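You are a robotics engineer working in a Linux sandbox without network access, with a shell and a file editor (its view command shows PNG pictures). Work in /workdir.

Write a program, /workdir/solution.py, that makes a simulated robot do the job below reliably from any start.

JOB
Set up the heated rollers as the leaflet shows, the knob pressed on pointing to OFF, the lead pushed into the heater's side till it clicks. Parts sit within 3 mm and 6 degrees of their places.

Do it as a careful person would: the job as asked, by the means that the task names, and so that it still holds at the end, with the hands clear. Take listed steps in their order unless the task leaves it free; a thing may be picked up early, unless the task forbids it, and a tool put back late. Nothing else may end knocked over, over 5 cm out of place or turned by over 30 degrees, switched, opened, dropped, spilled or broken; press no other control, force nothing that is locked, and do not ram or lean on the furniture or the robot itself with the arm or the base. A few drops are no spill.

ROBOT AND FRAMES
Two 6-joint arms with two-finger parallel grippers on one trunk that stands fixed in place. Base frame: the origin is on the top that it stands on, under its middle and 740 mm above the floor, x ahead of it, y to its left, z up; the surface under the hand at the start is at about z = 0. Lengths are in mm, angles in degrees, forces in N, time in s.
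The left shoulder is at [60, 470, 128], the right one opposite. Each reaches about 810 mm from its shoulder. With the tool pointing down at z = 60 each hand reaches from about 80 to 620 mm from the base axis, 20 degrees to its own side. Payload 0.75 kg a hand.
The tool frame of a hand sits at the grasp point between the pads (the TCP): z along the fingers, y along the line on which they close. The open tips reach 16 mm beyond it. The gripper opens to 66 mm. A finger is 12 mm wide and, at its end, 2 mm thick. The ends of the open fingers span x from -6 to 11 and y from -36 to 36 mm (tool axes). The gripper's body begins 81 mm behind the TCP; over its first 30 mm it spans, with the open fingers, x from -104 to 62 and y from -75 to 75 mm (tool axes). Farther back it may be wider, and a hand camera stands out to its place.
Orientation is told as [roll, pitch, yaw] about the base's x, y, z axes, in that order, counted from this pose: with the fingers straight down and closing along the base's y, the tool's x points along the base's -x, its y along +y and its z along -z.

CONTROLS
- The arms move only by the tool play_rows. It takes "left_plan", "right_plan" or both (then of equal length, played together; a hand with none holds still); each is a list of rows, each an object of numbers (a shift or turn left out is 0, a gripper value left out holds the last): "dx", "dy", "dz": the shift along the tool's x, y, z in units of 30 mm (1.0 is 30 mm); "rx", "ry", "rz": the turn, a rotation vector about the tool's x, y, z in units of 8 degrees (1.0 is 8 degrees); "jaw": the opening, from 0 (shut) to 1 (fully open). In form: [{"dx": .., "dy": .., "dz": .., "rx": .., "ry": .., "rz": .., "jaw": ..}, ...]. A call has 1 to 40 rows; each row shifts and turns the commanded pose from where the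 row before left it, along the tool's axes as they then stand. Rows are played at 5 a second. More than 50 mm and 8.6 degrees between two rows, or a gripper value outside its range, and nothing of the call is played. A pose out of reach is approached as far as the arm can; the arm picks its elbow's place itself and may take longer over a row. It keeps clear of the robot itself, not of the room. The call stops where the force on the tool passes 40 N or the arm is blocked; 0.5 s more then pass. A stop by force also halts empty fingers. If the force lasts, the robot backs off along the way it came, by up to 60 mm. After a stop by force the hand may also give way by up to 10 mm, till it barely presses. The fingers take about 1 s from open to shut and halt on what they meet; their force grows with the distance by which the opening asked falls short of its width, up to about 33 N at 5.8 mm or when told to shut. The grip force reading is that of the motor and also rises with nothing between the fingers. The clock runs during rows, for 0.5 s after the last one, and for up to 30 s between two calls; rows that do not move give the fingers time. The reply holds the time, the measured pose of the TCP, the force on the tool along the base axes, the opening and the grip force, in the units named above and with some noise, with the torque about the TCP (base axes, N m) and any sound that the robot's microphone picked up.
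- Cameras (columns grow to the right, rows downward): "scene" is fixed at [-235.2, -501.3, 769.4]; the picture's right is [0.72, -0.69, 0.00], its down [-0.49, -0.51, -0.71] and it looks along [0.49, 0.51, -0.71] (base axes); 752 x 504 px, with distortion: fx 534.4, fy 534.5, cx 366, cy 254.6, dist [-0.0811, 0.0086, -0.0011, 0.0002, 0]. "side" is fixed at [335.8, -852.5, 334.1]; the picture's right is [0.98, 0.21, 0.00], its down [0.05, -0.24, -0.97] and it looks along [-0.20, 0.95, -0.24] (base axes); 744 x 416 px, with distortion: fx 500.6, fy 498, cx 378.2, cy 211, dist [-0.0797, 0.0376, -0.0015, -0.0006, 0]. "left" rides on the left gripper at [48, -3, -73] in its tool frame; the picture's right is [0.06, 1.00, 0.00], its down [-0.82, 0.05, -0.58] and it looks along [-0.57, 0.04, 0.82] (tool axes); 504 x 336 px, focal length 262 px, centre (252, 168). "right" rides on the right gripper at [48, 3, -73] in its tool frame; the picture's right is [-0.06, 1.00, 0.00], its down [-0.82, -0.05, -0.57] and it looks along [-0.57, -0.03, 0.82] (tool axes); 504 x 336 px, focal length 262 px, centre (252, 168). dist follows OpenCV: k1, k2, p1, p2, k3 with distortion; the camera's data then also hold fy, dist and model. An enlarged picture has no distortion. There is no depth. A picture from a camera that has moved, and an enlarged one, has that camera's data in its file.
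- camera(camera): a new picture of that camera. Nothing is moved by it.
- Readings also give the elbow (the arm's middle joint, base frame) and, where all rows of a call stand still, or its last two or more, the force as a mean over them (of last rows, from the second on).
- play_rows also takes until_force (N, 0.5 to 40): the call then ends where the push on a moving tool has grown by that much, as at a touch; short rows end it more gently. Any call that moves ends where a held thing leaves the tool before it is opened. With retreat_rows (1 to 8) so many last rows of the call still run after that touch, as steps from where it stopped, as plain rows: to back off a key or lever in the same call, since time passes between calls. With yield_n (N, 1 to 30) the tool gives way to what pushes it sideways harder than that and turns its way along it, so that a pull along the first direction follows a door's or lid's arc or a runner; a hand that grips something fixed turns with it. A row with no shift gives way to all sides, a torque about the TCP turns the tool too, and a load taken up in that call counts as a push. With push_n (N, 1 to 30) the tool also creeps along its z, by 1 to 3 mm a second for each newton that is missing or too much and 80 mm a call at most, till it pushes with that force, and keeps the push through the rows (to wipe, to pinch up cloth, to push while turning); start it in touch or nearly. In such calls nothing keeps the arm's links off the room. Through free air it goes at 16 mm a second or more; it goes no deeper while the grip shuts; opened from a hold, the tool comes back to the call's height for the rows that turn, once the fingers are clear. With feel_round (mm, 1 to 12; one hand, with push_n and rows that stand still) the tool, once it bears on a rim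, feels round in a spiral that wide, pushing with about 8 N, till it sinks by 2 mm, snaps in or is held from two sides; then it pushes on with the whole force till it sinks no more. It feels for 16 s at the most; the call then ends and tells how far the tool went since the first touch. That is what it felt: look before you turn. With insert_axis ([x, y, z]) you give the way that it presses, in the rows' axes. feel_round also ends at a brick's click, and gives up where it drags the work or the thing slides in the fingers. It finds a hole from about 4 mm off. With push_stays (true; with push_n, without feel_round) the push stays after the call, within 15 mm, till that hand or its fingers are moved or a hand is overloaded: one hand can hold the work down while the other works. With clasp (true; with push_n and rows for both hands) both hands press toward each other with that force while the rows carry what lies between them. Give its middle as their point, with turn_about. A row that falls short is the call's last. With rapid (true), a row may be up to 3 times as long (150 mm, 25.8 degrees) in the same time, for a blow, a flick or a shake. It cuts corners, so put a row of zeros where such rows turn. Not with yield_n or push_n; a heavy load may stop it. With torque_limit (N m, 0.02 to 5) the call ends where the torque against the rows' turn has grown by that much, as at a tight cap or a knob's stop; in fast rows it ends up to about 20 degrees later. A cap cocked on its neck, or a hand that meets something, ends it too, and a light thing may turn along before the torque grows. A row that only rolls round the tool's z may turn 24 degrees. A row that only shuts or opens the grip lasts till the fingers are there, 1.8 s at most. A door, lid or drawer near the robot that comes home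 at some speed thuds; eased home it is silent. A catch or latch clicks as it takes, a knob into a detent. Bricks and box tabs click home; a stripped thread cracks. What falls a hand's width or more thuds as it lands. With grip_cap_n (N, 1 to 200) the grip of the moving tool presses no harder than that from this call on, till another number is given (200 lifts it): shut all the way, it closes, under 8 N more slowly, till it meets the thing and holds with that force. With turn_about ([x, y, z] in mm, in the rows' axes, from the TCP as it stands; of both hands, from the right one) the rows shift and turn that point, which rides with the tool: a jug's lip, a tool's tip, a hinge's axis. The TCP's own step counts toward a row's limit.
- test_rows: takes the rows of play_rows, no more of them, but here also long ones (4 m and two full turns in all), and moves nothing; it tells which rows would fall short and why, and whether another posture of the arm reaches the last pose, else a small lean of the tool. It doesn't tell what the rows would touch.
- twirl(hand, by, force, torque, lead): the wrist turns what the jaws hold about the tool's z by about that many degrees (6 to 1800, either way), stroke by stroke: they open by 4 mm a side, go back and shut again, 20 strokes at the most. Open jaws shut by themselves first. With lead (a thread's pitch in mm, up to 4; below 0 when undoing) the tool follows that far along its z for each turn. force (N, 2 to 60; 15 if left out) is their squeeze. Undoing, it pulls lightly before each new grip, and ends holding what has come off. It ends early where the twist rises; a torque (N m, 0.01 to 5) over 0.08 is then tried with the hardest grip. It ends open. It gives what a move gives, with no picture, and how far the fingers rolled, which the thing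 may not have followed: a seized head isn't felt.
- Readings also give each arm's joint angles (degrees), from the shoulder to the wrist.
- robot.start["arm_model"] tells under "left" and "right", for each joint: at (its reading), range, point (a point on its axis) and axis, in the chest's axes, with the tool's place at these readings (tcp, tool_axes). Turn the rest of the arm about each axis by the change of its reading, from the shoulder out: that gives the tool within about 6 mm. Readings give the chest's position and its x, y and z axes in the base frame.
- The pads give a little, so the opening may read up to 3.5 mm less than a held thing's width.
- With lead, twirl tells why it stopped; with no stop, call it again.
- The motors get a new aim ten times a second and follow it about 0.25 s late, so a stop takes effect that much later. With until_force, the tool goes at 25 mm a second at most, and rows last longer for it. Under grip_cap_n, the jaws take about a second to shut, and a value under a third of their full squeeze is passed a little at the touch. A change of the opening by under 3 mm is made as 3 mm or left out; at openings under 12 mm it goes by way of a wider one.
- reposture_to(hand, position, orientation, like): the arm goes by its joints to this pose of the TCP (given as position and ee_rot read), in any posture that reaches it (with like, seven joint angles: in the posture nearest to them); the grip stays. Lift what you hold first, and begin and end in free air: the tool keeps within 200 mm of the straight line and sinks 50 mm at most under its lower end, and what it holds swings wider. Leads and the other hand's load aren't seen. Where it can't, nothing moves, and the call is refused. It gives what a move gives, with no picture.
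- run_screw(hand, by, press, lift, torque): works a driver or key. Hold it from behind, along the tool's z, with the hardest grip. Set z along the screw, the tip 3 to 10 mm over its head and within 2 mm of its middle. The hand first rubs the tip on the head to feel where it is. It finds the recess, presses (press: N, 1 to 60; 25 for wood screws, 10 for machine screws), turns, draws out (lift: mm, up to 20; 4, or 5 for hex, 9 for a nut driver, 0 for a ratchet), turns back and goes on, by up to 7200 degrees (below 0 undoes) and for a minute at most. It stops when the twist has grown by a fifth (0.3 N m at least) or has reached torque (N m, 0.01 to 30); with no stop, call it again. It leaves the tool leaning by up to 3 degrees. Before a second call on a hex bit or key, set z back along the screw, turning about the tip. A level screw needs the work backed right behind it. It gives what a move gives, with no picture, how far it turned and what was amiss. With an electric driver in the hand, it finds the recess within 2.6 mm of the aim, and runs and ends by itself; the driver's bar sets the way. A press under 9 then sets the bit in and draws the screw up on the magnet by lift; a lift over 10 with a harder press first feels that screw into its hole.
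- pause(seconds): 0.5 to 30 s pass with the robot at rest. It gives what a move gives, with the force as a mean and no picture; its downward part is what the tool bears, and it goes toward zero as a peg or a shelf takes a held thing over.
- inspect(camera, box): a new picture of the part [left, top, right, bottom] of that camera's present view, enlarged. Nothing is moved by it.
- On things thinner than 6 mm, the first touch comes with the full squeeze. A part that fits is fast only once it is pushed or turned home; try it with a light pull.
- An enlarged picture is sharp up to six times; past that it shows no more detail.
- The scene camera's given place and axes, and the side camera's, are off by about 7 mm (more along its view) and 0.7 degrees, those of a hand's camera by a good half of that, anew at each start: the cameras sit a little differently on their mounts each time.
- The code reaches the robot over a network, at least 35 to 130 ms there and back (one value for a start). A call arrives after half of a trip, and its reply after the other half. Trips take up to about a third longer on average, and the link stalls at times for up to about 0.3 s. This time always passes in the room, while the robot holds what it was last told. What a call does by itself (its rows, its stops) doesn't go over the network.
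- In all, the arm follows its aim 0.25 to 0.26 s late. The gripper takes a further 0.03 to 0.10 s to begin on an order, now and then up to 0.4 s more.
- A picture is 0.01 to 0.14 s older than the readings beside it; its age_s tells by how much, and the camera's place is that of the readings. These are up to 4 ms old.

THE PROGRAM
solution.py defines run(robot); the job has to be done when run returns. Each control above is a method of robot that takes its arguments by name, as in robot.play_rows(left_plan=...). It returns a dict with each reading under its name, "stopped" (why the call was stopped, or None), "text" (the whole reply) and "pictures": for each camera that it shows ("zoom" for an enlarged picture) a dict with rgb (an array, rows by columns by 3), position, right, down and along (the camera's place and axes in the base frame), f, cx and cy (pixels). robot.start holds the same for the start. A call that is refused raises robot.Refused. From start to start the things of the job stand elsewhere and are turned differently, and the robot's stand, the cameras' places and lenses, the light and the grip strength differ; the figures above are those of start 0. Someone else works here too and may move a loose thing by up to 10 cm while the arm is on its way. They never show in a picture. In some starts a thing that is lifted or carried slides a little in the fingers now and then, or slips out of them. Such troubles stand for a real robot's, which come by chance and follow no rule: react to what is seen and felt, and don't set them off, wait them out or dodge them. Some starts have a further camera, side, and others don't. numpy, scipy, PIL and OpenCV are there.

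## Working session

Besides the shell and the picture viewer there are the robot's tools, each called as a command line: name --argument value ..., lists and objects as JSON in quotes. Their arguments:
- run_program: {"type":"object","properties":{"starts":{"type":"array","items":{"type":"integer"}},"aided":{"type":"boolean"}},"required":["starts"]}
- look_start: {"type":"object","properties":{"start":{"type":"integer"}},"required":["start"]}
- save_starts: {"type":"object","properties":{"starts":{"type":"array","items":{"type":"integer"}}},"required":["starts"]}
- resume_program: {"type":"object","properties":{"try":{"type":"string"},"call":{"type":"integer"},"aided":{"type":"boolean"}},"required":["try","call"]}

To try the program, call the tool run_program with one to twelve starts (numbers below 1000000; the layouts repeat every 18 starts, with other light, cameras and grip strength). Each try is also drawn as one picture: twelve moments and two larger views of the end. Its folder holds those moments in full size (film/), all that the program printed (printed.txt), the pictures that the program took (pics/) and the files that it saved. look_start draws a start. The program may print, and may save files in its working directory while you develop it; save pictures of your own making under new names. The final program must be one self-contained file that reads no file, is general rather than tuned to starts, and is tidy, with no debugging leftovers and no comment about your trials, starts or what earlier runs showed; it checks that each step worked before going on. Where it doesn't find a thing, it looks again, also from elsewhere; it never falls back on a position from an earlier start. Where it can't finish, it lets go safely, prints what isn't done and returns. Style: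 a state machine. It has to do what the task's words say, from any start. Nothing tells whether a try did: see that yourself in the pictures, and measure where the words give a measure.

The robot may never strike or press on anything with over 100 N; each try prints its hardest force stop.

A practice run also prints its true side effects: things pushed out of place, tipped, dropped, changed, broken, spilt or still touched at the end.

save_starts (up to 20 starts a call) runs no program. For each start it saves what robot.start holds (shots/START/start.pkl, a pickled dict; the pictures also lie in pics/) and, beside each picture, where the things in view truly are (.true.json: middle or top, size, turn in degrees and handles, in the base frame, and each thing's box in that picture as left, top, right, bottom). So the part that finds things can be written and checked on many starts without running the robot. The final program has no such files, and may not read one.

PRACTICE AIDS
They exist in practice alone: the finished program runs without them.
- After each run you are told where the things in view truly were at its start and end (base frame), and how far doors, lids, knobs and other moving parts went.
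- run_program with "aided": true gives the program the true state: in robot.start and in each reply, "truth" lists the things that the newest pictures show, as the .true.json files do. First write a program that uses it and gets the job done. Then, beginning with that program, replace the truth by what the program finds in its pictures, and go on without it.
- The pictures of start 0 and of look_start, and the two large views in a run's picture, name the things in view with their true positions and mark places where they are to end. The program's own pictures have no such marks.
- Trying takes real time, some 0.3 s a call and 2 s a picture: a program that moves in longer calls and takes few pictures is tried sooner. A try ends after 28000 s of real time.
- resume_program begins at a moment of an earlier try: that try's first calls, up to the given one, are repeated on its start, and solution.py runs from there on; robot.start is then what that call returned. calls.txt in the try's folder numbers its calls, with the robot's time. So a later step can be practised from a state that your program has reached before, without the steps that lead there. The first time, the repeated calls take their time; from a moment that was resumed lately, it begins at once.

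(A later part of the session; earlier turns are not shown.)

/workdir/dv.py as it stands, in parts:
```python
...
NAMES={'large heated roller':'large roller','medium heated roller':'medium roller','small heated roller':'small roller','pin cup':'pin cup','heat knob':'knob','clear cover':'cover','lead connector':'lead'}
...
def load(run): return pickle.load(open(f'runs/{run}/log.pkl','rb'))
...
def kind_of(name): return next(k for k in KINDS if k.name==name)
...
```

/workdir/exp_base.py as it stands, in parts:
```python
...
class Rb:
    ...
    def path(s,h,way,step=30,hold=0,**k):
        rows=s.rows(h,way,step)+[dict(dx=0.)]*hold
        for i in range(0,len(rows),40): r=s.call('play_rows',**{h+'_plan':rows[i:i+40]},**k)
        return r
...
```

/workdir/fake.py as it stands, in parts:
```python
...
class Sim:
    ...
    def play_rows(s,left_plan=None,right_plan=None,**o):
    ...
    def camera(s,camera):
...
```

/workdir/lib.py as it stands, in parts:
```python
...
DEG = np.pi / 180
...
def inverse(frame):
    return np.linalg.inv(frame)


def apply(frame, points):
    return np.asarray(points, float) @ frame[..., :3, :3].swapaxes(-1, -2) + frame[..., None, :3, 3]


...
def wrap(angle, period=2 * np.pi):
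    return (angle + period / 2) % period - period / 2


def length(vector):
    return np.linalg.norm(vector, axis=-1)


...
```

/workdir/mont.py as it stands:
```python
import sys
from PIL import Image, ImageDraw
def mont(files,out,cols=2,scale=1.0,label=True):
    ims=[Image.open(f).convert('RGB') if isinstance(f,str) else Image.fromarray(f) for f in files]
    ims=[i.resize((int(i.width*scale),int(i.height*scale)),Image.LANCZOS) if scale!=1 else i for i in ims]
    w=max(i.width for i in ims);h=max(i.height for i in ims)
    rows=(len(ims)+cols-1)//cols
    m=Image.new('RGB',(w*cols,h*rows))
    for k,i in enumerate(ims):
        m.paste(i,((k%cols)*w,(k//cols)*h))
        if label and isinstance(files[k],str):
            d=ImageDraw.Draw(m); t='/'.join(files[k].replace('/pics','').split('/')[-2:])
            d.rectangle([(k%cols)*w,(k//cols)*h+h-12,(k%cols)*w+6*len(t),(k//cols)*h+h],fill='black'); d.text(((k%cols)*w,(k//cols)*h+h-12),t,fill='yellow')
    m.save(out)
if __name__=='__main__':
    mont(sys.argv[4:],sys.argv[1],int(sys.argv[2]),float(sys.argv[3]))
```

```bash
cd /workdir && cat src/h_job.py
```

```text
# ---------------------------------------------------------------- the job

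# Postures as swing, radius, height, yaw and tilt; see Arm.posture.
PARKED = (5, 240, 260, 0, 0)
SURVEY = [(15, 220, 300, 0, -15), (25, 360, 300, 45, -15), (45, 290, 300, 45, -15), (65, 290, 300, 90, -15),
          (85, 220, 300, 0, -15), (55, 360, 300, -45, -15), (60, 400, 260, 0, 10)]
MAX_STEPS, MAX_SETBACKS, TRIES_PER_GRIP = 320, 16, 2


class Job:
    """The state machine. Each state is a method that returns the next one, or None at the end.

    survey -> search, then for each part: choose -> approach -> grip -> carry ->
        cup, rollers, cover:  hover -> align -> enter -> lower
        knob:                 hover -> align -> enter -> press
        lead:       steady -> hover -> gauge -> align -> press
        to change the grip:   set_down
    -> release -> check, and at last finish. A part that is not where it was leads to search,
    and a Setback to recover and withdraw.
    """

    def __init__(self, robot):
        self.robot = robot
        self.arms = [Arm(robot, "left"), Arm(robot, "right")]
        self.arm = self.arms[1]
        self.table = Table(self.arms)
        self.helper = None  # the other arm while it holds the heater down
        self.part = self.move = None  # the part at hand and its move
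        self.seat = None  # the number of the seat that it goes to; None for a place on the table
        self.steps = self.setbacks = 0

    def run(self):
        state = self.survey
        while state and self.steps < MAX_STEPS + 20:
            self.steps += 1
            try:
                state = state()
            except (Setback, self.robot.Refused) as setback:
                print(f"Setback: {setback}")
                self.setbacks += 1
                if state in (self.approach, self.grip):
                    self.arm.shunned.append(self.part.frame @ self.move.grip)
                state = self.recover
        undone = [kind.name for kind in KINDS for _ in self.table.open_seats(kind)]
        print("Not done: " + ", ".join(undone) if undone else "All parts are in their places.")

    # ---- helpers

    @property
    def giving_up(self):
        return self.steps > MAX_STEPS or self.setbacks > MAX_SETBACKS

    @property
    def goal(self):
        return self.table.heater @ self.move.goal

    @property
    def depth(self):
        return length(ENTRY[self.part.kind])

    @property
    def way_out(self):
        return UP if self.seat is None else self.goal[:3, :3] @ ENTRY[self.part.kind] / self.depth

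    def at(self, distance, aside=(0, 0, 0)):
        """The tool's pose with the held part that far out of its goal."""
        return shifted(self.goal, distance * self.way_out + aside) @ inverse(self.part.held)

    def aside(self, radius, angle):
        """A shift across the way into the goal."""
        return rot(self.way_out * angle) @ self.table.heater[:3, 0] * radius

    def offset(self):
        """How far the held part is out of its goal, and how far beside the way into it."""
        offset = (self.arm.tool @ self.part.held - self.goal)[:3, 3]
        return offset @ self.way_out, length(np.cross(offset, self.way_out))

    def distance(self):
        return self.offset()[0]

    def go(self, target):
        """Takes the empty hand to a pose, over the top of everything."""
        self.arm.travel(target, self.table.ceiling() + 35)

    def park(self, arm):
        arm.travel(arm.posture(*PARKED), self.table.ceiling() + 35)

    def use(self, arm):
        if arm is not self.arm:
            self.park(self.arm)
            self.arm = arm

    def dismiss_helper(self):
        if self.helper:
            self.park(self.helper)
            self.helper.jaws(OPEN)
            self.helper = None

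    def lookouts(self):
        """Poses from which the arm in use sees the table; they change with every setback."""
        swing, yaw = (0, 7, -7)[self.setbacks % 3], (0, 25, -25, -50)[self.setbacks % 4]
        return [self.arm.posture(*np.add(posture, (swing, 0, 0, yaw, 0))) for posture in SURVEY]

    def heater_lookouts(self):
        """Three differently turned poses from which the camera looks at the tray."""
        calibration, table = self.arm.calibration, self.table
        tray = apply(table.heater, [(*TRAY, TRAY_TOP)])[0]
        heading = np.arctan2(*(tray - calibration.values[:3])[1::-1])
        tilts = np.arange(0, 50, 5) * DEG
        for roll, distance in ((-65, 170), (65, 170), (0, 140)):
            tools = pose(tray) @ pointing(heading, tilts) @ turn(UP, roll * DEG) @ pose((25, 0, -distance))
            tools = at_height(tools, np.maximum(tools[:, 2, 3], table.ceiling() + 60))
            cost = strain(calibration.joints(tools)) + 3 * tilts
            cost[clearance(apply(tools, hand_points(OPEN)), table.fixtures()[:3]) < 35] = np.inf
            if np.isfinite(cost.min()):
                yield tools[np.argmin(cost)]

    def vantage(self, over):
        """A pose near this one from which the camera sees much of the heater past the held part."""
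        arm, table, best = self.arm, self.table, (-np.inf, over)
        for ahead in range(-120, 61, 20):
            tool = shifted(over, ahead * np.cross(over[:3, 1], UP))
            joints = arm.calibration.joints(tool)
            if clearance(apply(tool, hand_points(arm.gap)), table.fixtures()) > 10:
                view = arm.view(self.robot.start["pictures"][arm.name], joints)
                self.part.frame = tool @ self.part.held
                count = len(outline(view, HEATER, table.heater, view.mask(table.screens(view)))[0])
                merit = min(count, 300) - abs(ahead) - 20 * strain(joints)
                best = max(best, (merit, tool), key=lambda option: option[0])
        return best[1]

    def look(self):
        """Takes a picture with the empty hand; returns the loose parts that it confirms."""
        view = self.arm.view()
        self.table.sight_heater(self.arm, view)
        return self.table.sight_parts(view)

    def look_at_held(self):
        """Measures the part in the fingers, and the heater beyond it."""
        arm, part = self.arm, self.part
        if not self.is_holding():
            raise Setback(f"the {part.kind.name} is not in the fingers")
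        view, tool = arm.view(), arm.tool
        found = fit_held(view, part.kind, tool, part.held)
        if found.support > 0.4:
            part.held = inverse(tool) @ found.frame
        part.frame = tool @ part.held
        self.table.sight_heater(arm, view)

    def is_holding(self):
        return self.part and self.part.held is not None and self.arm.gap > self.part.kind.width - 8

    def best_way(self, part, seat):
        """The cheapest move of a part to a seat, or to a place from where it can get there."""
        table = self.table
        goal = table.heater @ SEATS[part.kind][seat]
        obstacles = [obstacle for obstacle in table.obstacles(part)
                     if obstacle.top != POST_TOP or length((obstacle.frame - goal)[:2, 3]) > 1]
        way = part.kind, part.frame, goal, obstacles, table.ceiling()
        move = min((best_move(arm, *way) for arm in self.arms), key=cost_of)
        if move.cost > RELAY_COST:
            move = min(move, best_relay(self.arms, *way, table.free_places(part)), key=cost_of)
        return move

    # ---- states

    def survey(self):
        """Each arm looks over the table and is calibrated on the heater."""
        def sight_heater(picture, joints):
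            view = arm.view(picture, joints)
            found = find_heater(view)
            if found:
                arm.learn(joints, view, found, self.table.heater)

        def visit(tool):
            self.go(tool)
            return arm.picture(), arm.joints

        for arm in self.arms:
            arm.anchor()
        for arm in [arm for arm in self.arms if not arm.calibration.sightings]:
            self.use(arm)
            shots = [visit(tool) for tool in self.lookouts()]
            arm.adjust_camera([picture for picture, _ in shots])
            for shot in shots[::-1]:
                sight_heater(*shot)
            if not arm.calibration.sightings:
                raise Setback(f"the {arm.name} camera did not find the heater")
            for tool in self.heater_lookouts():
                shots.append(visit(tool))
                sight_heater(*shots[-1])
            self.table.overviews += [arm.view(*shot) for shot in shots]
        self.table.discover(self.table.overviews)
        return self.search

    def search(self):
        """Looks over the table again for any parts whose places are not known."""
        for arm in sorted(self.arms, key=lambda arm: arm is not self.arm):
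            if self.table.missing() and not self.giving_up:
                self.use(arm)
                for tool in self.lookouts()[::-1]:
                    if self.table.missing():
                        self.go(tool)
                        self.look()
        return self.choose

    def choose(self):
        """Picks the next part in the leaflet's order, with its seat, arm and grip."""
        table = self.table
        kind = next((kind for kind in KINDS if table.open_seats(kind)), None)
        if kind is None or self.giving_up:
            return self.finish
        parts, seats = table.loose(kind), table.open_seats(kind)
        if not parts:
            raise Setback(f"no {kind.name} was found")
        moves = {(part, seat): self.best_way(part, seat) for part in parts for seat in seats}
        order = min(permutations(seats, len(parts)),
                    key=lambda order: sum(min(moves[pair].cost, 99) for pair in zip(parts, order)))
        pairs = [pair for pair in zip(parts, order) if np.isfinite(moves[pair].cost)]
        if not pairs:
            raise Setback(f"no grip reaches the {kind.name}")
        self.part, seat = min(pairs, key=lambda pair: (pair[0] is not self.part, -moves[pair].arm.side * pair[1]))
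        move = moves[self.part, seat]
        self.move = move._replace(goal=inverse(table.heater) @ move.goal)
        self.seat = seat if move.goal[2, 3] > 1 else None
        return self.approach

    def approach(self):
        """Comes up to the part along the fingers, measuring it from afar and from close by."""
        self.use(self.move.arm)
        arm, part, planned = self.arm, self.part, self.part.frame
        grasp = planned @ self.move.grip
        near = part.kind.height - part.kind.grip_height + 28
        far = max((self.table.ceiling() + 35 - grasp[2, 3]) / -grasp[2, 2], near + 50)
        self.go(grasp @ pose(-far * UP))
        arm.anchor()
        for back in (far, near):
            if back == near:
                arm.move(part.frame @ self.move.grip @ pose(-near * UP))
            if part not in self.look():
                self.table.forget(part)
                self.look()
                return self.search
            if not part.kind.period:
                part.frame = pose(part.frame[:3, 3], planned[:3, :3])
            if length(untwist(inverse(planned) @ part.frame) * (1, 1, 1, 0, 0, 50)) > 10:
                return self.choose
        return self.grip

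    def grip(self):
        """Closes the fingers on the part and lifts it."""
        arm, part = self.arm, self.part
        grasp = part.frame @ self.move.grip
        arm.jaws(part.kind.width + PICK_PLAY)
        arm.move(grasp @ pose(-6 * UP), 10)
        arm.settle(grasp, PAD, 1.6)
        tool = arm.tool
        arm.jaws(part.kind.width + 3)
        arm.jaws(0)
        if abs(arm.gap + 1.5 - part.kind.width) > 4.5:
            raise Setback(f"the fingers closed to {arm.gap} mm at the {part.kind.name}")
        part.held = squeezed(part.kind, inverse(tool) @ part.frame)
        if self.seat is not None and self.offset()[1] < 10:
            return self.withdraw
        part.stand = part.frame
        arm.move(shifted(grasp, 12 * UP), 5)
        self.look_at_held()
        return self.carry

    def carry(self):
        """Brings the part over its goal, or the lead in front of it, and looks at both."""
        arm, kind = self.arm, self.part.kind
        height = carry_height(kind, inverse(self.part.held), self.table.ceiling())
        over = at_height(self.at(0), height)
        if self.seat is None:
            arm.travel(over, height)
            return self.set_down
        if kind is LEAD:
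            over = self.at(70)
        arm.travel(over if kind in (COVER, LEAD) else self.vantage(over), height)
        self.look_at_held()
        if kind is LEAD:
            return self.steady
        arm.travel(at_height(self.at(0), height), height)
        return self.hover

    def set_down(self):
        """Stands the part on the table, for the other hand or another grip."""
        self.arm.move(self.at(14))
        self.look_at_held()
        self.arm.move(self.at(4), 4)
        self.arm.move(self.at(-1.5), 2, free=False)
        return self.release

    def steady(self):
        """Holds the heater down with the other hand's fingertips, against the push on the lead."""
        table, gap = self.table, 14
        helper = next(arm for arm in self.arms if arm is not self.arm)
        tools = table.heater @ pose(BARE_CORNER) @ pointing(YAWS[:, None], TILTS[1:]).reshape(-1, 4, 4) @ pose(-TIP)
        obstacles = table.obstacles(self.part) + [Obstacle(self.goal, (0, 0), 125, 900)]
        cost = pose_cost(helper, tools, gap, table.ceiling() + 35, obstacles)
        if np.isfinite(cost.min()):
            self.helper, rest = helper, tools[np.argmin(cost)]
            helper.anchor()
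            helper.jaws(gap)
            helper.travel(shifted(rest, 15 * UP), table.ceiling() + 35)
            helper.move(shifted(rest, -2 * UP), 2, free=False)
            helper.follow([helper.joints] * 2, False, -10 * UP)
            if length((helper.tool - rest)[:3, 3] / (15, 15, 4)) > 1:
                self.dismiss_helper()
        return self.hover

    def hover(self):
        """Measures the part and the heater again from close to the seat."""
        self.arm.move(self.at(self.depth + 16), 10)
        self.look_at_held()
        return self.gauge if self.part.kind is LEAD else self.align

    def gauge(self):
        """Touches the table with the lead, which tells its height better than a picture does."""
        arm, part = self.arm, self.part
        drop = -self.goal[2, 3] * UP
        arm.move(self.at(self.depth + 12, drop + 5 * UP), 4)
        arm.move(self.at(self.depth + 12, drop - 4 * UP), 1.5, free=False)
        frame, camera = arm.tool @ part.held, arm.tool @ arm.mount
        if abs(frame[2, 3]) < 4:
            sight = (frame - camera)[:3, 3]
            part.held = inverse(arm.tool) @ shifted(frame, -frame[2, 3] * sight / sight[2])
        arm.move(self.at(self.depth + 12), 4)
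        return self.align

    def align(self):
        """Lines the part up just outside its seat; on later tries a little to one side."""
        arm, failures = self.arm, self.part.failures
        aside = self.aside(1.3 * (failures > 2), 2.4 * failures)
        arm.move(self.at(self.depth + 7, aside), 3)
        arm.settle(self.at(self.depth + 3.5, aside), self.part.held[:3, 3], 0.9 + 2 * abs(self.way_out))
        arm.clicked = False
        if self.part.kind is not LEAD:
            return self.enter
        arm.move(self.at(self.depth - 3, aside), 2, free=False)
        return self.press

    def enter(self):
        """Feeds the part into its seat, circling it under a light push while it bears on the rim."""
        kind = self.part.kind
        push, bite = 4.5 if kind in (KNOB, COVER) else 10, 3 if kind is KNOB else 6.4
        for step in range(16):
            aside = self.aside((1.5 + step / 4) * (step > 1), (step + 0.5) * np.pi / 2)
            distance = max(min(self.distance(), self.depth) - push - step / 8, -2.5)
            self.arm.move(self.at(distance, aside), 2.2, free=False)
            if self.distance() < self.depth - bite:
                return self.press if kind is KNOB else self.lower
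        raise Setback(f"the {kind.name} does not enter its place")

    def lower(self):
        """Lowers the cup, a roller or the cover till it stands in its seat."""
        for beyond in (1.5, 5):
            self.arm.move(self.at(-beyond), 6, free=False)
            self.look_at_held()
            if self.distance() < 2.5:
                return self.release
        raise Setback(f"the {self.part.kind.name} does not go down into its place")

    def press(self):
        """Pushes the knob or the lead harder and harder till it clicks home."""
        arm = self.arm
        for force in range(5, 36, 5):
            arm.follow(arm.line(arm.tool, self.at(max(self.distance() - 3, -1)), 1), False, -force * self.way_out)
            if self.distance() > self.depth - 2.5:
                if force >= 15:
                    break
            elif arm.clicked:
                self.part.fast = True
                return self.release
        raise Setback(f"the {self.part.kind.name} does not click home")

    def withdraw(self):
        """Draws the part out of its seat by light pulls; one that does not come is left there."""
        arm, stalls = self.arm, 0
        while self.offset()[1] < 10 and (before := self.distance()) < self.depth + 6:
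            arm.move(shifted(arm.tool, 8 * self.way_out), 4, free=False)
            stalls += self.distance() - before < 1.5
            if stalls > 2:
                return self.release
        arm.anchor()
        self.dismiss_helper()
        if self.part.failures % TRIES_PER_GRIP == 0 < self.part.failures or self.giving_up:
            self.seat, self.move = None, self.move._replace(goal=inverse(self.table.heater) @ self.part.stand)
        return self.carry

    def release(self):
        """Lets go and draws the fingers back along themselves."""
        arm, part = self.arm, self.part
        part.frame = arm.tool @ part.held
        arm.follow([arm.joints], False)
        arm.jaws(part.kind.width + RELEASE_PLAY)
        part.held = None
        arm.move(arm.tool @ pose(-75 * UP), 12)
        arm.jaws(OPEN)
        self.dismiss_helper()
        return self.check

    def check(self):
        """Measures the part where it was left, unless it has clicked home."""
        part, table, view = self.part, self.table, self.arm.view()
        table.sight_heater(self.arm, view)
        if not (self.seat is None or part.fast or is_seated(view, part.kind, self.goal, table.screens(view, part))):
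            raise Setback(f"the {part.kind.name} is not seen in its place")
        part.frame, part.seat = self.goal, self.seat
        return self.choose

    def recover(self):
        """Backs off, and goes on with the part if it is still held, or else looks for it."""
        arm, part = self.arm, self.part
        arm.follow([arm.joints], False)
        if self.is_holding():
            part.failures += 1
            return self.withdraw
        self.dismiss_helper()
        if part and part.held is not None:
            part.held = None
            self.table.forget(part)
        if arm.gap < OPEN - 3:
            arm.jaws(part.kind.width + PICK_PLAY)
            arm.move(arm.tool @ pose(-75 * UP), 12)
            arm.jaws(OPEN)
        arm.anchor()
        if self.giving_up:
            return self.finish
        if not all(arm.calibration.sightings for arm in self.arms):
            return self.survey
        self.look()
        return self.search

    def finish(self):
        """Takes the hand clear."""
        self.park(self.arm)


def run(robot):
    Job(robot).run()
```

```bash
cd /workdir && cat sh.py dv.py dev.py dev2.py res.py build.sh | head -300; python sh.py 018_start46 317,319,322,333
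```

```text
from dv import *
# sh.py RUN n1,n2.. [who] -> v/a.png : overlays of logged fits
st,L=load(sys.argv[1]); ns=[int(x) for x in sys.argv[2].split(',')]; who=sys.argv[3] if len(sys.argv)>3 else 'sight_heater'
ims={}
for e,v in fits(L,who=who):
    if e['n'] in ns and e['n'] not in ims:
        model=kind_of(e['kind']).model if e['kind'] else e.get('model',HEATER)
        ims[e['n']]=draw(v,[(model,e['out'][0],e['screens'])],2)
save('v/a.png',list(ims.values()),2)
import pickle, numpy as np, cv2, sys
from lib import *
from mont import mont
np.set_printoptions(precision=2,suppress=True,linewidth=200)
def draw(v,items,scale=2,crop=None,gain=1.0,mask=False):
    im=np.clip(v.image*gain,0,255).astype(np.uint8)
    if mask:
        e=cv2.morphologyEx(v.hidden,cv2.MORPH_GRADIENT,np.ones((2,2),np.uint8))>0; im[e]=(0,120,255)
    im=cv2.resize(im,None,fx=scale,fy=scale,interpolation=cv2.INTER_CUBIC)
    for it in items:
        model,frame=it[:2]
        pts,n,ch,_=outline(v,model,frame,v.mask(it[2] if len(it)>2 else ()))
        if not len(pts): continue
        px=v.project(apply(frame,pts)); e,ok=find_edges(v,px,n,ch,2); ok&=length(e-px)<1
        for u,o in zip(px,ok):
            x,y=np.round((u+.5)*scale-.5).astype(int); im[y:y+1+(scale>1),x:x+1+(scale>1)]=(0,255,0) if o else (255,0,0)
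    if crop: im=im[crop[1]*scale:crop[3]*scale,crop[0]*scale:crop[2]*scale]
    return im
def read_pose(r,h): return pose(r[h+'_position'],Rotation.from_euler('xyz',r[h+'_ee_rot'],degrees=True).as_matrix()@np.diag([-1.,1,-1]))
def cam_pose(p): return pose(p['position'],Rotation.from_matrix(np.c_[p['right'],p['down'],p['along']]).as_matrix())
NAMES={'large heated roller':'large roller','medium heated roller':'medium roller','small heated roller':'small roller','pin cup':'pin cup','heat knob':'knob','clear cover':'cover','lead connector':'lead'}
class Fake:
    def __init__(s,st): s.start=st
def load(run): return pickle.load(open(f'runs/{run}/log.pkl','rb'))
def shots(L):
    last=None
    for e in L:
        if e['k']!='call': continue
        if 'time' in e['reply']: last=e['reply']
        if e['name']=='camera': h=e['args']['camera']; yield h,e['reply']['pictures'][h],last,e
def layout(s):
    import json,glob; T={}
    for f in glob.glob(f'shots/{s%18}/pics/*.true.json'):
        for t in json.load(open(f))['things']: T[t['name'],tuple(t['centre'])]=t
    return list(T.values())

def fits(L,kind=False,who=None):
    pics={e['n']:e for e in L if e['k']=='call' and e['name']=='camera'}
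    for e in L:
        if e['k']=='fit' and (kind is False or e['kind']==kind) and (who is None or e['who']==who) and e['n'] in pics:
            c=pics[e['n']]; v=View(c['reply']['pictures'][c['args']['camera']],e['cam'],e['balance'])
            v.hidden=v.mask(apply(e['cam']@inverse(e['mount']),p) for p in finger_screens(e['gap']))
            e['truth']=c['reply'].get('truth'); yield e,v
def kind_of(name): return next(k for k in KINDS if k.name==name)
def save(name,ims,cols):
    from PIL import Image
    h=max(i.shape[0] for i in ims); w=max(i.shape[1] for i in ims); rows=-(-len(ims)//cols); M=np.zeros((rows*h,cols*w,3),np.uint8)
    for k,i in enumerate(ims): M[k//cols*h:k//cols*h+i.shape[0],k%cols*w:k%cols*w+i.shape[1]]=i
    Image.fromarray(M).save(name)


# ================================================================ development logging
import pickle as _pickle, traceback as _tb
_LOG = []
class _Proxy:
    def __init__(s, r): s._r = r; s.start = r.start; s.Refused = r.Refused; s.n = 0; s.truth = r.start.get('truth'); s.time = 0
    def __getattr__(s, name):
        def call(**k):
            try: rep = getattr(s._r, name)(**k)
            except s._r.Refused as e:
                _LOG.append(dict(k='refused', name=name, args=k, text=str(e))); raise
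            if s.time > 1300: raise RuntimeError("dev time guard")
            s.n += 1; s.truth = rep.get('truth', s.truth); s.time = rep.get('time', s.time)
            _LOG.append(dict(k='call', n=s.n, name=name, args=k, reply=rep)); return rep
        return call
_follow = Arm.follow
def _f(s, path, free=True, *a, **k):
    q0, b0 = s.joints.copy(), s.bias.copy()
    try: return _follow(s, path, free, *a, **k)
    finally: _LOG.append(dict(k='follow', n=s.robot.n, arm=s.name, q0=q0, path=np.array(path), q=s.joints.copy(), way=s.way.copy(), bias=b0, aim=backward(s.aim), free=free, tool=s.tool, want=s.calibration.tool(path[-1])))
Arm.follow = _f
def _wrap(fn):
    def run(robot):
        robot = _Proxy(robot)
        try: fn(robot)
        except Exception: print(_tb.format_exc()[-900:])
        finally: _pickle.dump((robot.start, _LOG), open('log.pkl', 'wb'))
    return run
_TXT=[]; _J=[None]
def _f1(x): return '['+' '.join('%.1f'%v for v in np.ravel(x))+']'
def _tw(T): return _f1(untwist(T)/np.r_[1,1,1,DEG,DEG,DEG])
def _say(*a):
    r=_J[0].robot; _TXT.append('%d %.0f '%(r.n,r.time)+' '.join(map(str,a))); open('log.txt','a').write(_TXT[-1]+'\n')
_TN={'large roller':'large heated roller','medium roller':'medium heated roller','small roller':'small heated roller','pin cup':'pin cup','knob':'heat knob','cover':'clear cover','lead':'lead connector'}
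def _truth(j,kind,frame):
    T=j.robot.truth
    if not T: return ''
    H=[t for t in j.robot.start['truth'] if t['name']=='roller heater'][0]; H=np.array(H['centre'])*[1,1,0]
    c=apply(frame,[(6*(kind is LEAD),0,kind.height/2)])[0]; T=[t for t in T if t['name']==_TN[kind.name]]
    if not T: return 'T?'
    t=min(T,key=lambda t:length(t['centre']-H-c))
    return 'T-me %s tilt %s yaw %.0f'%(_f1(t['centre']-H-c),t.get('tilt'),wrap(t.get('yaw',0)*DEG+np.pi/2-yaw_of(frame),kind.period or .001)/DEG)
_fit=fit
def fit(view,model,frame,spread,reaches=(6,4,2,2),pivot=None,screens=()):
    import sys
    f=_fit(view,model,frame,spread,reaches,pivot,screens); who=sys._getframe(1).f_code.co_name; j=_J[0]
    if who not in('<listcomp>','fit_standing','adjust_camera','<genexpr>') and j:
        kind=next((k for k in KINDS if k.model is model),None)
        _LOG.append(dict(k='fit',n=j.robot.n,who=who,kind=kind and kind.name,cam=view.frame.copy(),frame=frame,out=tuple(f),spread=spread,reaches=reaches,pivot=pivot,screens=[np.float32(s[::3]) for s in screens],tool=j.arm.tool,gap=j.arm.gap,balance=j.arm.balance,arm=j.arm.name,mount=j.arm.mount))
        if kind is None:
            t=j.arm.tool; _say('   ',who,'sup %.2f n %d'%(f.support,f.count),'at tool',_tw(inverse(pose(t[:3,3]))@f.frame@inverse(frame)@pose(t[:3,3])))
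        elif who!='sight_parts' or (j.part and frame is j.part.frame): _say('   ',who,kind.name,'sup %.2f seen %.2f'%(f.support,f.seen),_tw(inverse(pose(frame[:3,3]))@f.frame@inverse(frame)@pose(frame[:3,3])),_truth(j,kind,f.frame))
    return f
def _state(name):
    fn=getattr(Job,name)
    def g(s):
        _J[0]=s; _say(name.upper())
        _LOG.append(dict(k='state',n=s.robot.n,name=name,snap=_snap(s)))
        try: r=fn(s)
        except Exception as e: _say('   SETBACK',repr(e)); raise
        if name=='survey': _say('found',len(s.table.parts),'missing',[k.name for k in s.table.missing()])
        if name=='choose' and s.move: _say('  ',s.part.kind.name,_f1(s.part.frame[:3,3]),'seat',s.seat,s.move.arm.name,'cost %.1f tilt %.0f'%(s.move.cost,180-lean_of(s.move.grip)/DEG),'q',_f1(s.move.arm.calibration.joints(s.goal@s.move.grip)/DEG))
        if name=='check': _say('   RESULT',s.part.kind.name,s.part.seat,_truth(s,s.part.kind,s.goal))
        return r
    setattr(Job,name,g)
def _snap(s):
    import copy
    return copy.deepcopy(dict(heater=s.table.heater,parts=[(KINDS.index(p.kind),p.frame,p.seat) for p in s.table.parts],arm=s.arms.index(s.arm),arms=[dict(aim=a.aim,way=a.way,bias=a.bias,mount=a.mount,balance=a.balance) for a in s.arms],cal=[(a.calibration.values,a.calibration.sightings) for a in s.arms]))
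for _n in 'survey search choose approach grip carry set_down steady hover gauge align enter lower withdraw press release check recover finish inspect'.split():
    if hasattr(Job,_n): _state(_n)
_follow2=Arm.follow
def _f2(s,path,free=True,*a,**k):
    try: return _follow2(s,path,free,*a,**k)
    finally:
        j=_J[0]; r=[e for e in _LOG[-4:] if e['k']=='call'][-1]['reply']
        if j.part and j.part.held is not None:
            P=s.tool@j.part.held; W=s.calibration.tool(path[-1])@j.part.held
            _say('      mv' if free else '      push','to goal',_f1(P[:3,3]-j.goal[:3,3]),'lag',_f1(P[:3,3]-W[:3,3]),*([] if free else ['rot',_f1(untwist(P@inverse(W))[3:]/DEG),'F',_f1(r[s.name+'_wrist_force']),_f1(a[0]) if a else '']))
Arm.follow=_f2
_play=Arm.play
def _p(s,rows,**k):
    try: return _play(s,rows,**k)
    finally:
        r=_LOG[-1].get('reply',{})
        extra=[l for l in r.get('text','').split('\n') if not l.startswith(('stops so','time','left_','right_','chest','left joints','right joints'))]
        if extra or r.get('stopped'): _say('      HEARD',extra,r.get('stopped'))
        if rows[0].get('jaw')==0: _say('      gap',s.gap,r.get(s.name+'_finger_force'))
Arm.play=_p
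_fh=fit_held
def fit_held(view,kind,tool,held):
    f=_fh(view,kind,tool,held); d=untwist(inverse(tool@held)@f.frame)
    if length(f.frame[:3,3]-[e for e in _LOG[-3:] if e['k']=='fit'][-1]['out'][0][:3,3])>1e-6: _say('    SLID sup %.2f'%f.support,_tw(inverse(tool@held)@f.frame),_truth(_J[0],kind,f.frame))
    return f
_mh=Table.move_heater
def _m(s,frame): _mh(s,frame); _say('    HEATER MOVED',_tw(s.heater))
Table.move_heater=_m
_fg=Table.forget
def _g(s,part): _fg(s,part); _say('    FORGET',part.kind.name,_f1(part.frame[:3,3]))
Table.forget=_g
_nl=Table.narrow_leaflet
def _nn(s,part): _nl(s,part); _say('    FOUND',part.kind.name,_f1(part.frame[:3,3]))
Table.narrow_leaflet=_nn
run=_wrap(run)
import sys,pickle,base64,zlib,subprocess,numpy as np
# res.py "RUN:CALL,RUN:CALL" extra.py...  -> solution.py that resumes at a choose state (picked by matching joint readings)
S=[]
for rc in sys.argv[1].split(','):
    run,n=rc.split(':'); st,L=pickle.load(open(f'runs/{run}/log.pkl','rb'))
    snap=[e for e in L if e['k']=='state' and e['n']==int(n) and e['name']=='choose'][0]['snap']
    last=[e for e in L if e['k']=='call' and e['n']<=int(n) and 'time' in e['reply']][-1]['reply']
    st=dict(st); st['pictures']={h:dict(st['pictures'][h],rgb=np.zeros((336,504,3),np.uint8)) for h in('left','right')}
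    S.append((st,snap,np.r_[last['left_position'],last['right_position']],int(n)))
blob=base64.b64encode(zlib.compress(pickle.dumps(S))).decode()
open('/tmp/res_part.py','w').write('''
import base64,zlib
_S=_pickle.loads(zlib.decompress(base64.b64decode("%s")))
def _resumed(robot):
    r=robot.pause(seconds=.5)
    st,snap,_,n=min(_S,key=lambda s:length(s[2]-np.r_[r['left_position'],r['right_position']]))
    robot.start=st; robot.n=n+1; j=Job(robot); _J[0]=j
    j.table.heater=snap['heater']; j.table.parts=[Part(KINDS[k],f,s) for k,f,s in snap['parts']]; j.arm=j.arms[snap['arm']]
    for a,d,c in zip(j.arms,snap['arms'],snap['cal']):
        a.__dict__.update(d); a.calibration.values,a.calibration.sightings=c; a.read(r)
    if '_experiment' in globals(): return _experiment(j)
    j.survey=lambda: j.choose
    j.run()
run=_wrap(_resumed)
'''%blob)
subprocess.run(['./build.sh','dev.py','dev2.py',*sys.argv[2:],'/tmp/res_part.py'])
#!/bin/bash
# build.sh [dev]: src/*.py -> solution.py (lib.py is always the plain build)
cd /workdir; cat src/[a-z]_*.py > lib.py
if [ -n "$1" ]; then cat lib.py "$@" > solution.py; else cp lib.py solution.py; fi
```

View /workdir/v/a.png

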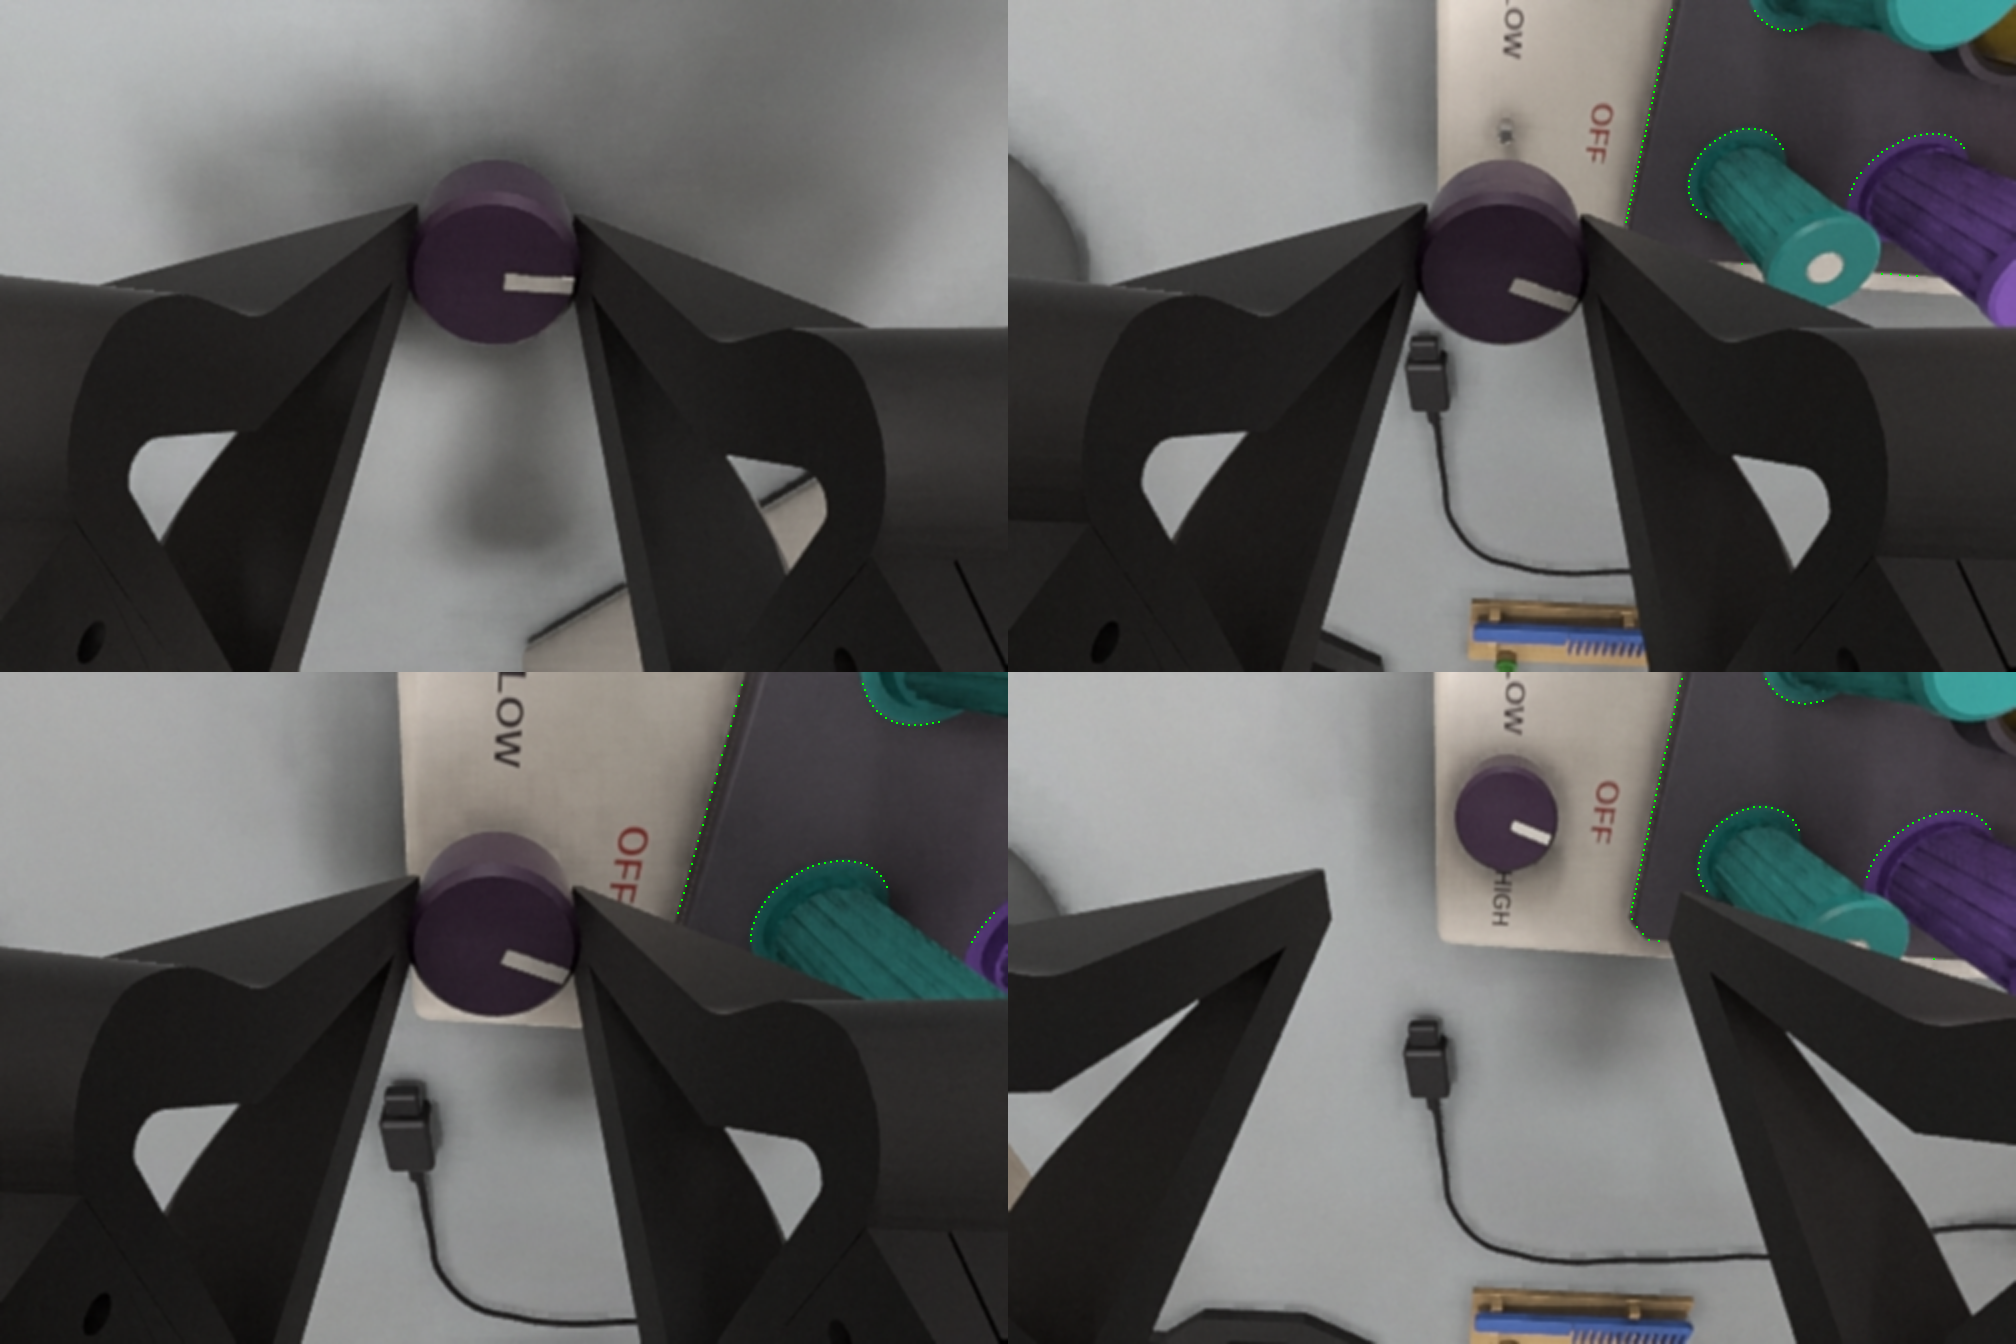

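```bash
cd /workdir
cat > sl.py <<'E'
from dv import *
import glob,os
for run in sorted(glob.glob('runs/01[4578]_start*')+glob.glob('runs/019_start*')+glob.glob('runs/02*_start*')):
    run=os.path.basename(run)
    if len(sys.argv)>1 and not run.startswith(sys.argv[1]): continue
    try: st,L=load(run)
    except Exception: continue
    if not st.get('truth'): continue
    H=np.array([t for t in st['truth'] if t['name']=='roller heater'][0]['centre'])*[1,1,0]
    pics={e['n']:e for e in L if e['k']=='call' and e['name']=='camera'}
    prev=None; state=None
    for e in L:
        if e['k']=='state':
            state=e['name']
            if state=='grip': prev=None
        if e['k']=='fit' and e['who']=='fit_held' and e['n'] in pics:
            kind=kind_of(e['kind']); T=[t for t in pics[e['n']]['reply'].get('truth',[]) if NAMES.get(t['name'])==kind.name]
            if not T: continue
            c=apply(e['frame'],[(0,0,kind.height/2)])[0]
            t=min(T,key=lambda t:length(t['centre']-H-c))
            p=apply(inverse(e['tool']),[t['centre']-H])[0]
            y=wrap(t.get('yaw',0)*DEG-np.arctan2(e['tool'][1,1],e['tool'][0,1]))
            if prev is not None:
                dp,dy=p-prev[0],wrap(y-prev[1],kind.period or np.pi/2)/DEG
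                if length(dp)>3.5 or (abs(dy)>4 and 'yaw' in t and kind.period) or abs(t.get('tilt',0)-prev[2])>3: print(run,e['n'],state,kind.name,dp,'yaw %.0f'%dy,'tilt',prev[2],t.get('tilt'),'sup %.2f'%e['out'][2])
            prev=p,y,t.get('tilt',0)
    del L
E
python sl.py
```

```text
014_start0 348 align knob [ 3.6  -1.11 -1.03] yaw 0 tilt 0 0 sup 0.87
014_start1 85 carry large roller [-2.08  4.03  0.85] yaw 0 tilt 0 0 sup 0.84
014_start1 330 carry cover [ 2.45 -2.84  2.09] yaw -0 tilt 0 0 sup 0.69
014_start12 85 carry large roller [-2.11  2.24 -2.5 ] yaw 0 tilt 0 1 sup 0.83
014_start12 111 carry large roller [-6.55  2.43 -3.43] yaw -1 tilt 0 1 sup 0.91
014_start12 114 align large roller [ 3.34 -0.41  1.49] yaw -0 tilt 1 0 sup 0.74
014_start12 285 carry small roller [-2.54  2.2   2.  ] yaw 0 tilt 0 0 sup 0.95
014_start12 312 carry small roller [-3.75  0.1   1.58] yaw 0 tilt 0 0 sup 0.86
014_start12 387 carry cover [ 2.65 -1.97  5.61] yaw -3 tilt 1 0 sup 0.05
014_start13 89 set_down large roller [-0.63  4.59 -1.27] yaw 0 tilt 0 0 sup 0.81
014_start13 111 carry large roller [ 1.21  3.34 -0.85] yaw 0 tilt 0 0 sup 0.86
014_start13 379 carry cover [ 3.09 -2.51  1.49] yaw 0 tilt 0 0 sup 0.46
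014_start2 59 carry pin cup [2.87 0.99 2.54] yaw 1 tilt 0 0 sup 0.96
014_start2 109 carry large roller [1.21 3.7  1.65] yaw 1 tilt 0 0 sup 0.75
014_start2 387 carry cover [ 1.4  -3.34  0.08] yaw -0 tilt 0 1 sup 0.41
014_start3 85 carry large roller [ 1.21  4.38 -0.69] yaw 1 tilt 0 0 sup 0.89
014_start7 58 carry pin cup [-5.6  -2.3   2.17] yaw 5 tilt 0 0 sup 0.99
014_start7 85 carry large roller [-3.66 -0.06 -1.63] yaw 0 tilt 0 1 sup 0.86
014_start7 245 carry small roller [-1.1   0.38  1.37] yaw -1 tilt 0 4 sup 0.32
014_start7 332 carry cover [ 3.43 -3.81  0.9 ] yaw -0 tilt 1 0 sup 0.53
015_start22 59 carry pin cup [-4.82  0.16 -1.69] yaw 0 tilt 0 0 sup 0.99
015_start22 99 carry large roller [-4.32  0.88 -2.58] yaw 5 tilt 1 0 sup 0.85
015_start22 363 carry cover [ 4.47 -0.07  1.99] yaw -0 tilt 0 0 sup 0.57
015_start32 397 carry lead [-0.22  0.96  0.08] yaw 0 tilt 90 95 sup 0.65
015_start32 562 carry lead [-1.01 -0.32  1.01] yaw -1 tilt 90 94 sup 0.74
015_start32 606 align lead [-0.26  0.15  0.15] yaw -1 tilt 97 90 sup 0.90
015_start33 129 carry large roller [-2.02  1.97 -2.74] yaw 1 tilt 0 0 sup 0.94
015_start34 170 carry medium roller [3.07 0.01 2.5 ] yaw -0 tilt 0 1 sup 0.91
015_start35 59 carry pin cup [ 0.58 -0.63 -3.65] yaw -0 tilt 0 1 sup 0.73
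015_start35 116 carry large roller [ 1.71 -0.38  5.54] yaw 2 tilt 0 0 sup 0.48
015_start35 534 align lead [-1.51 -0.42  0.99] yaw 0 tilt 90 97 sup 0.34
015_start35 550 align lead [-0.22  0.39 -0.5 ] yaw -0 tilt 94 90 sup 0.69
017_start16 175 carry medium roller [3.75 0.26 5.98] yaw -1 tilt 0 3 sup 0.54
017_start17 86 carry large roller [-0.33 -0.04  7.56] yaw -3 tilt 0 1 sup 0.23
018_start38 251 carry small roller [1.67 0.04 3.12] yaw 0 tilt 1 0 sup 0.89
018_start39 144 carry large roller [ 3.19 -1.3  -0.61] yaw 0 tilt 0 0 sup 0.81
018_start40 60 carry pin cup [-4.    1.33 -1.9 ] yaw -0 tilt 0 1 sup 0.98
018_start40 91 carry large roller [-3.72  0.09 -2.31] yaw -0 tilt 0 0 sup 0.89
018_start42 146 carry large roller [1.91 1.   4.03] yaw -1 tilt 0 1 sup 0.45
018_start46 319 carry knob [0.31 0.08 0.56] yaw -17 tilt 0 0 sup 0.74
018_start48 145 carry large roller [-3.94 -0.33 -2.58] yaw 1 tilt 1 1 sup 0.87
018_start48 224 carry medium roller [-2.13 -1.02 -2.97] yaw 0 tilt 0 1 sup 0.75
018_start52 173 carry medium roller [ 3.35 -0.79  4.06] yaw -0 tilt 0 1 sup 0.82
018_start53 115 carry large roller [0.26 0.05 7.59] yaw -1 tilt 0 8 sup 0.11
018_start53 118 hover large roller [-0.22  0.28  1.11] yaw 0 tilt 8 0 sup 0.74
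018_start53 343 carry cover [ 0.05 -1.11  6.93] yaw -0 tilt 0 1 sup 0.12
```

```bash
cd /workdir && sed -i "s/if length(dp)>3.5 or (abs(dy)>4 and 'yaw' in t and kind.period) or abs(t.get('tilt',0)-prev\[2\])>3:/if length(dp)>6.5 or dp[2]>4.5 or abs(dy)>4 or (abs(t.get('tilt',0)-prev[2])>3 and kind is not LEAD):/" sl.py && python sl.py; python - <<'E'
from dv import *
st,L=load('018_start46')
e=[e for e in L if e['k']=='call' and e['n']==319][0]
for t in e['reply']['truth']: print(t)
E
```

```text
014_start12 111 carry large roller [-6.55  2.43 -3.43] yaw -1 tilt 0 1 sup 0.91
014_start12 387 carry cover [ 2.65 -1.97  5.61] yaw -3 tilt 1 0 sup 0.05
014_start7 58 carry pin cup [-5.6  -2.3   2.17] yaw 5 tilt 0 0 sup 0.99
014_start7 196 align medium roller [-0.3  -0.7   0.26] yaw 6 tilt 0 0 sup 0.95
014_start7 219 carry small roller [-0.87  0.49  1.41] yaw 5 tilt 0 0 sup 0.91
014_start7 245 carry small roller [-1.1   0.38  1.37] yaw -1 tilt 0 4 sup 0.32
015_start22 99 carry large roller [-4.32  0.88 -2.58] yaw 5 tilt 1 0 sup 0.85
015_start35 116 carry large roller [ 1.71 -0.38  5.54] yaw 2 tilt 0 0 sup 0.48
015_start35 206 carry medium roller [-0.3  -0.37 -0.93] yaw 4 tilt 0 1 sup 0.86
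017_start16 175 carry medium roller [3.75 0.26 5.98] yaw -1 tilt 0 3 sup 0.54
017_start17 86 carry large roller [-0.33 -0.04  7.56] yaw -3 tilt 0 1 sup 0.23
017_start35 91 carry large roller [-1.18  0.17 -0.87] yaw -4 tilt 0 1 sup 0.76
017_start35 268 carry small roller [-0.09 -0.52 -0.37] yaw 10 tilt 0 0 sup 0.84
018_start46 172 carry medium roller [-0.92 -0.12  0.69] yaw -5 tilt 0 0 sup 0.91
018_start46 319 carry knob [0.31 0.08 0.56] yaw -17 tilt 0 0 sup 0.74
018_start51 61 hover pin cup [ 1.14  0.24 -1.45] yaw -4 tilt 0 1 sup 0.94
018_start53 115 carry large roller [0.26 0.05 7.59] yaw -1 tilt 0 8 sup 0.11
018_start53 118 hover large roller [-0.22  0.28  1.11] yaw 0 tilt 8 0 sup 0.74
018_start53 343 carry cover [ 0.05 -1.11  6.93] yaw -0 tilt 0 1 sup 0.12
{'name': 'large heated roller', 'centre': [439.0, 62.0, 83.0], 'size': [38.0, 38.0, 62.0], 'yaw': 73.0, 'tilt': 0, 'foot_top_z': [52.0, 114.0]}
{'name': 'large heated roller', 'centre': [439.0, 120.0, 83.0], 'size': [38.0, 38.0, 62.0], 'yaw': -134.0, 'tilt': 0, 'foot_top_z': [52.0, 114.0]}
{'name': 'large heated roller', 'centre': [439.0, 179.0, 83.0], 'size': [38.0, 38.0, 62.0], 'yaw': 127.0, 'tilt': 0, 'foot_top_z': [52.0, 114.0]}
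{'name': 'medium heated roller', 'centre': [382.0, 62.0, 83.0], 'size': [31.0, 31.0, 62.0], 'yaw': 121.0, 'tilt': 0, 'foot_top_z': [52.0, 114.0]}
{'name': 'medium heated roller', 'centre': [382.0, 178.0, 83.0], 'size': [31.0, 31.0, 62.0], 'yaw': 32.0, 'tilt': 0, 'foot_top_z': [52.0, 114.0]}
{'name': 'small heated roller', 'centre': [323.0, 178.0, 83.0], 'size': [25.0, 25.0, 62.0], 'yaw': 30.0, 'tilt': 0, 'foot_top_z': [52.0, 114.0]}
{'name': 'small heated roller', 'centre': [323.0, 62.0, 83.0], 'size': [25.0, 25.0, 62.0], 'yaw': 87.0, 'tilt': 0, 'foot_top_z': [52.0, 114.0]}
{'name': 'small heated roller', 'centre': [323.0, 120.0, 83.0], 'size': [25.0, 25.0, 62.0], 'yaw': 101.0, 'tilt': 0, 'foot_top_z': [52.0, 114.0]}
{'name': 'pin cup', 'centre': [382.0, 121.0, 77.0], 'size': [36.0, 36.0, 50.0], 'yaw': 68.0, 'tilt': 0, 'foot_top_z': [52.0, 102.0]}
{'name': 'clear cover', 'centre': [368.0, 338.0, 53.0], 'size': [188.0, 188.0, 106.0], 'yaw': -87.0, 'tilt': 0, 'foot_top_z': [0.0, 106.0]}
{'name': 'heat knob', 'centre': [247.0, 71.0, 137.0], 'size': [30.0, 30.0, 18.0], 'yaw': -107.0, 'tilt': 0, 'foot_top_z': [128.0, 146.0]}
{'name': 'lead connector', 'centre': [213.0, -68.0, 8.0], 'size': [22.0, 16.0, 46.0], 'yaw': 5.0, 'tilt': 90, 'foot_top_z': [0.0, 16.0]}
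{'name': 'roller heater', 'centre': [353.0, 120.0, 46.0], 'size': [204.0, 260.0, 92.0], 'yaw': -90.0, 'tilt': 0, 'foot_top_z': [0.0, 92.0]}
{'name': 'coconut oil bottle', 'centre': [378.0, -480.0, 54.0], 'size': [40.0, 40.0, 108.0], 'yaw': -90.0, 'tilt': 0, 'foot_top_z': [0.0, 108.0]}
{'name': 'oil cap', 'centre': [278.0, -485.0, 22.0], 'size': [30.0, 30.0, 44.0], 'yaw': 90.0, 'tilt': 0, 'foot_top_z': [0.0, 45.0]}
{'name': 'dripper nozzle', 'centre': [278.0, -402.0, 22.0], 'size': [20.0, 20.0, 29.0], 'yaw': 90.0, 'tilt': 0, 'foot_top_z': [7.0, 36.0]}
```

```bash
cd /workdir && cp solution.py old/solution_018.py && sed -n '324,334p' runs/018_start46/calls.txt | cut -c1-160 && cat > solution.py <<'E'
def run(robot):
    def show(tag, r):
        t = robot.camera(camera="left")["truth"]
        k = [x for x in t if x["name"] in ("heat knob", "roller heater")]
        print(tag, r["left_ee_rot"], r["left_position"], r["left_wrist_force"], r["left_torque"], r["stopped"], [l for l in r["text"].split("\n") if "heard" in l], [(x["centre"], x["yaw"]) for x in k])
    r = robot.play_rows(left_plan=[{"dz": -0.1}, {"dz": -0.1}, {"dx": 0.0}]); show("ease", r)
    for i in range(4):
        r = robot.play_rows(left_plan=[{"rz": -0.3}] * 2 + [{"dx": 0.0}], turn_about=[3.5, 0, 9]); show("turn", r)
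    for i in range(5):
        r = robot.play_rows(left_plan=[{"dz": -0.06}] * 2 + [{"dx": 0.0}]); show("pull", r)
    robot.play_rows(left_plan=[{"jaw": 0.7}])
    r = robot.play_rows(left_plan=[{"dz": -0.5}] * 4); show("off", r)
E
```

```text
324 523.0 s play_rows
325 524.7 s play_rows
326 526.3 s play_rows
327 527.7 s play_rows
328 529.1 s play_rows
329 530.1 s play_rows
330 531.2 s play_rows
331 533.4 s play_rows
332 534.6 s play_rows
333 534.7 s camera
334 538.6 s play_rows
```

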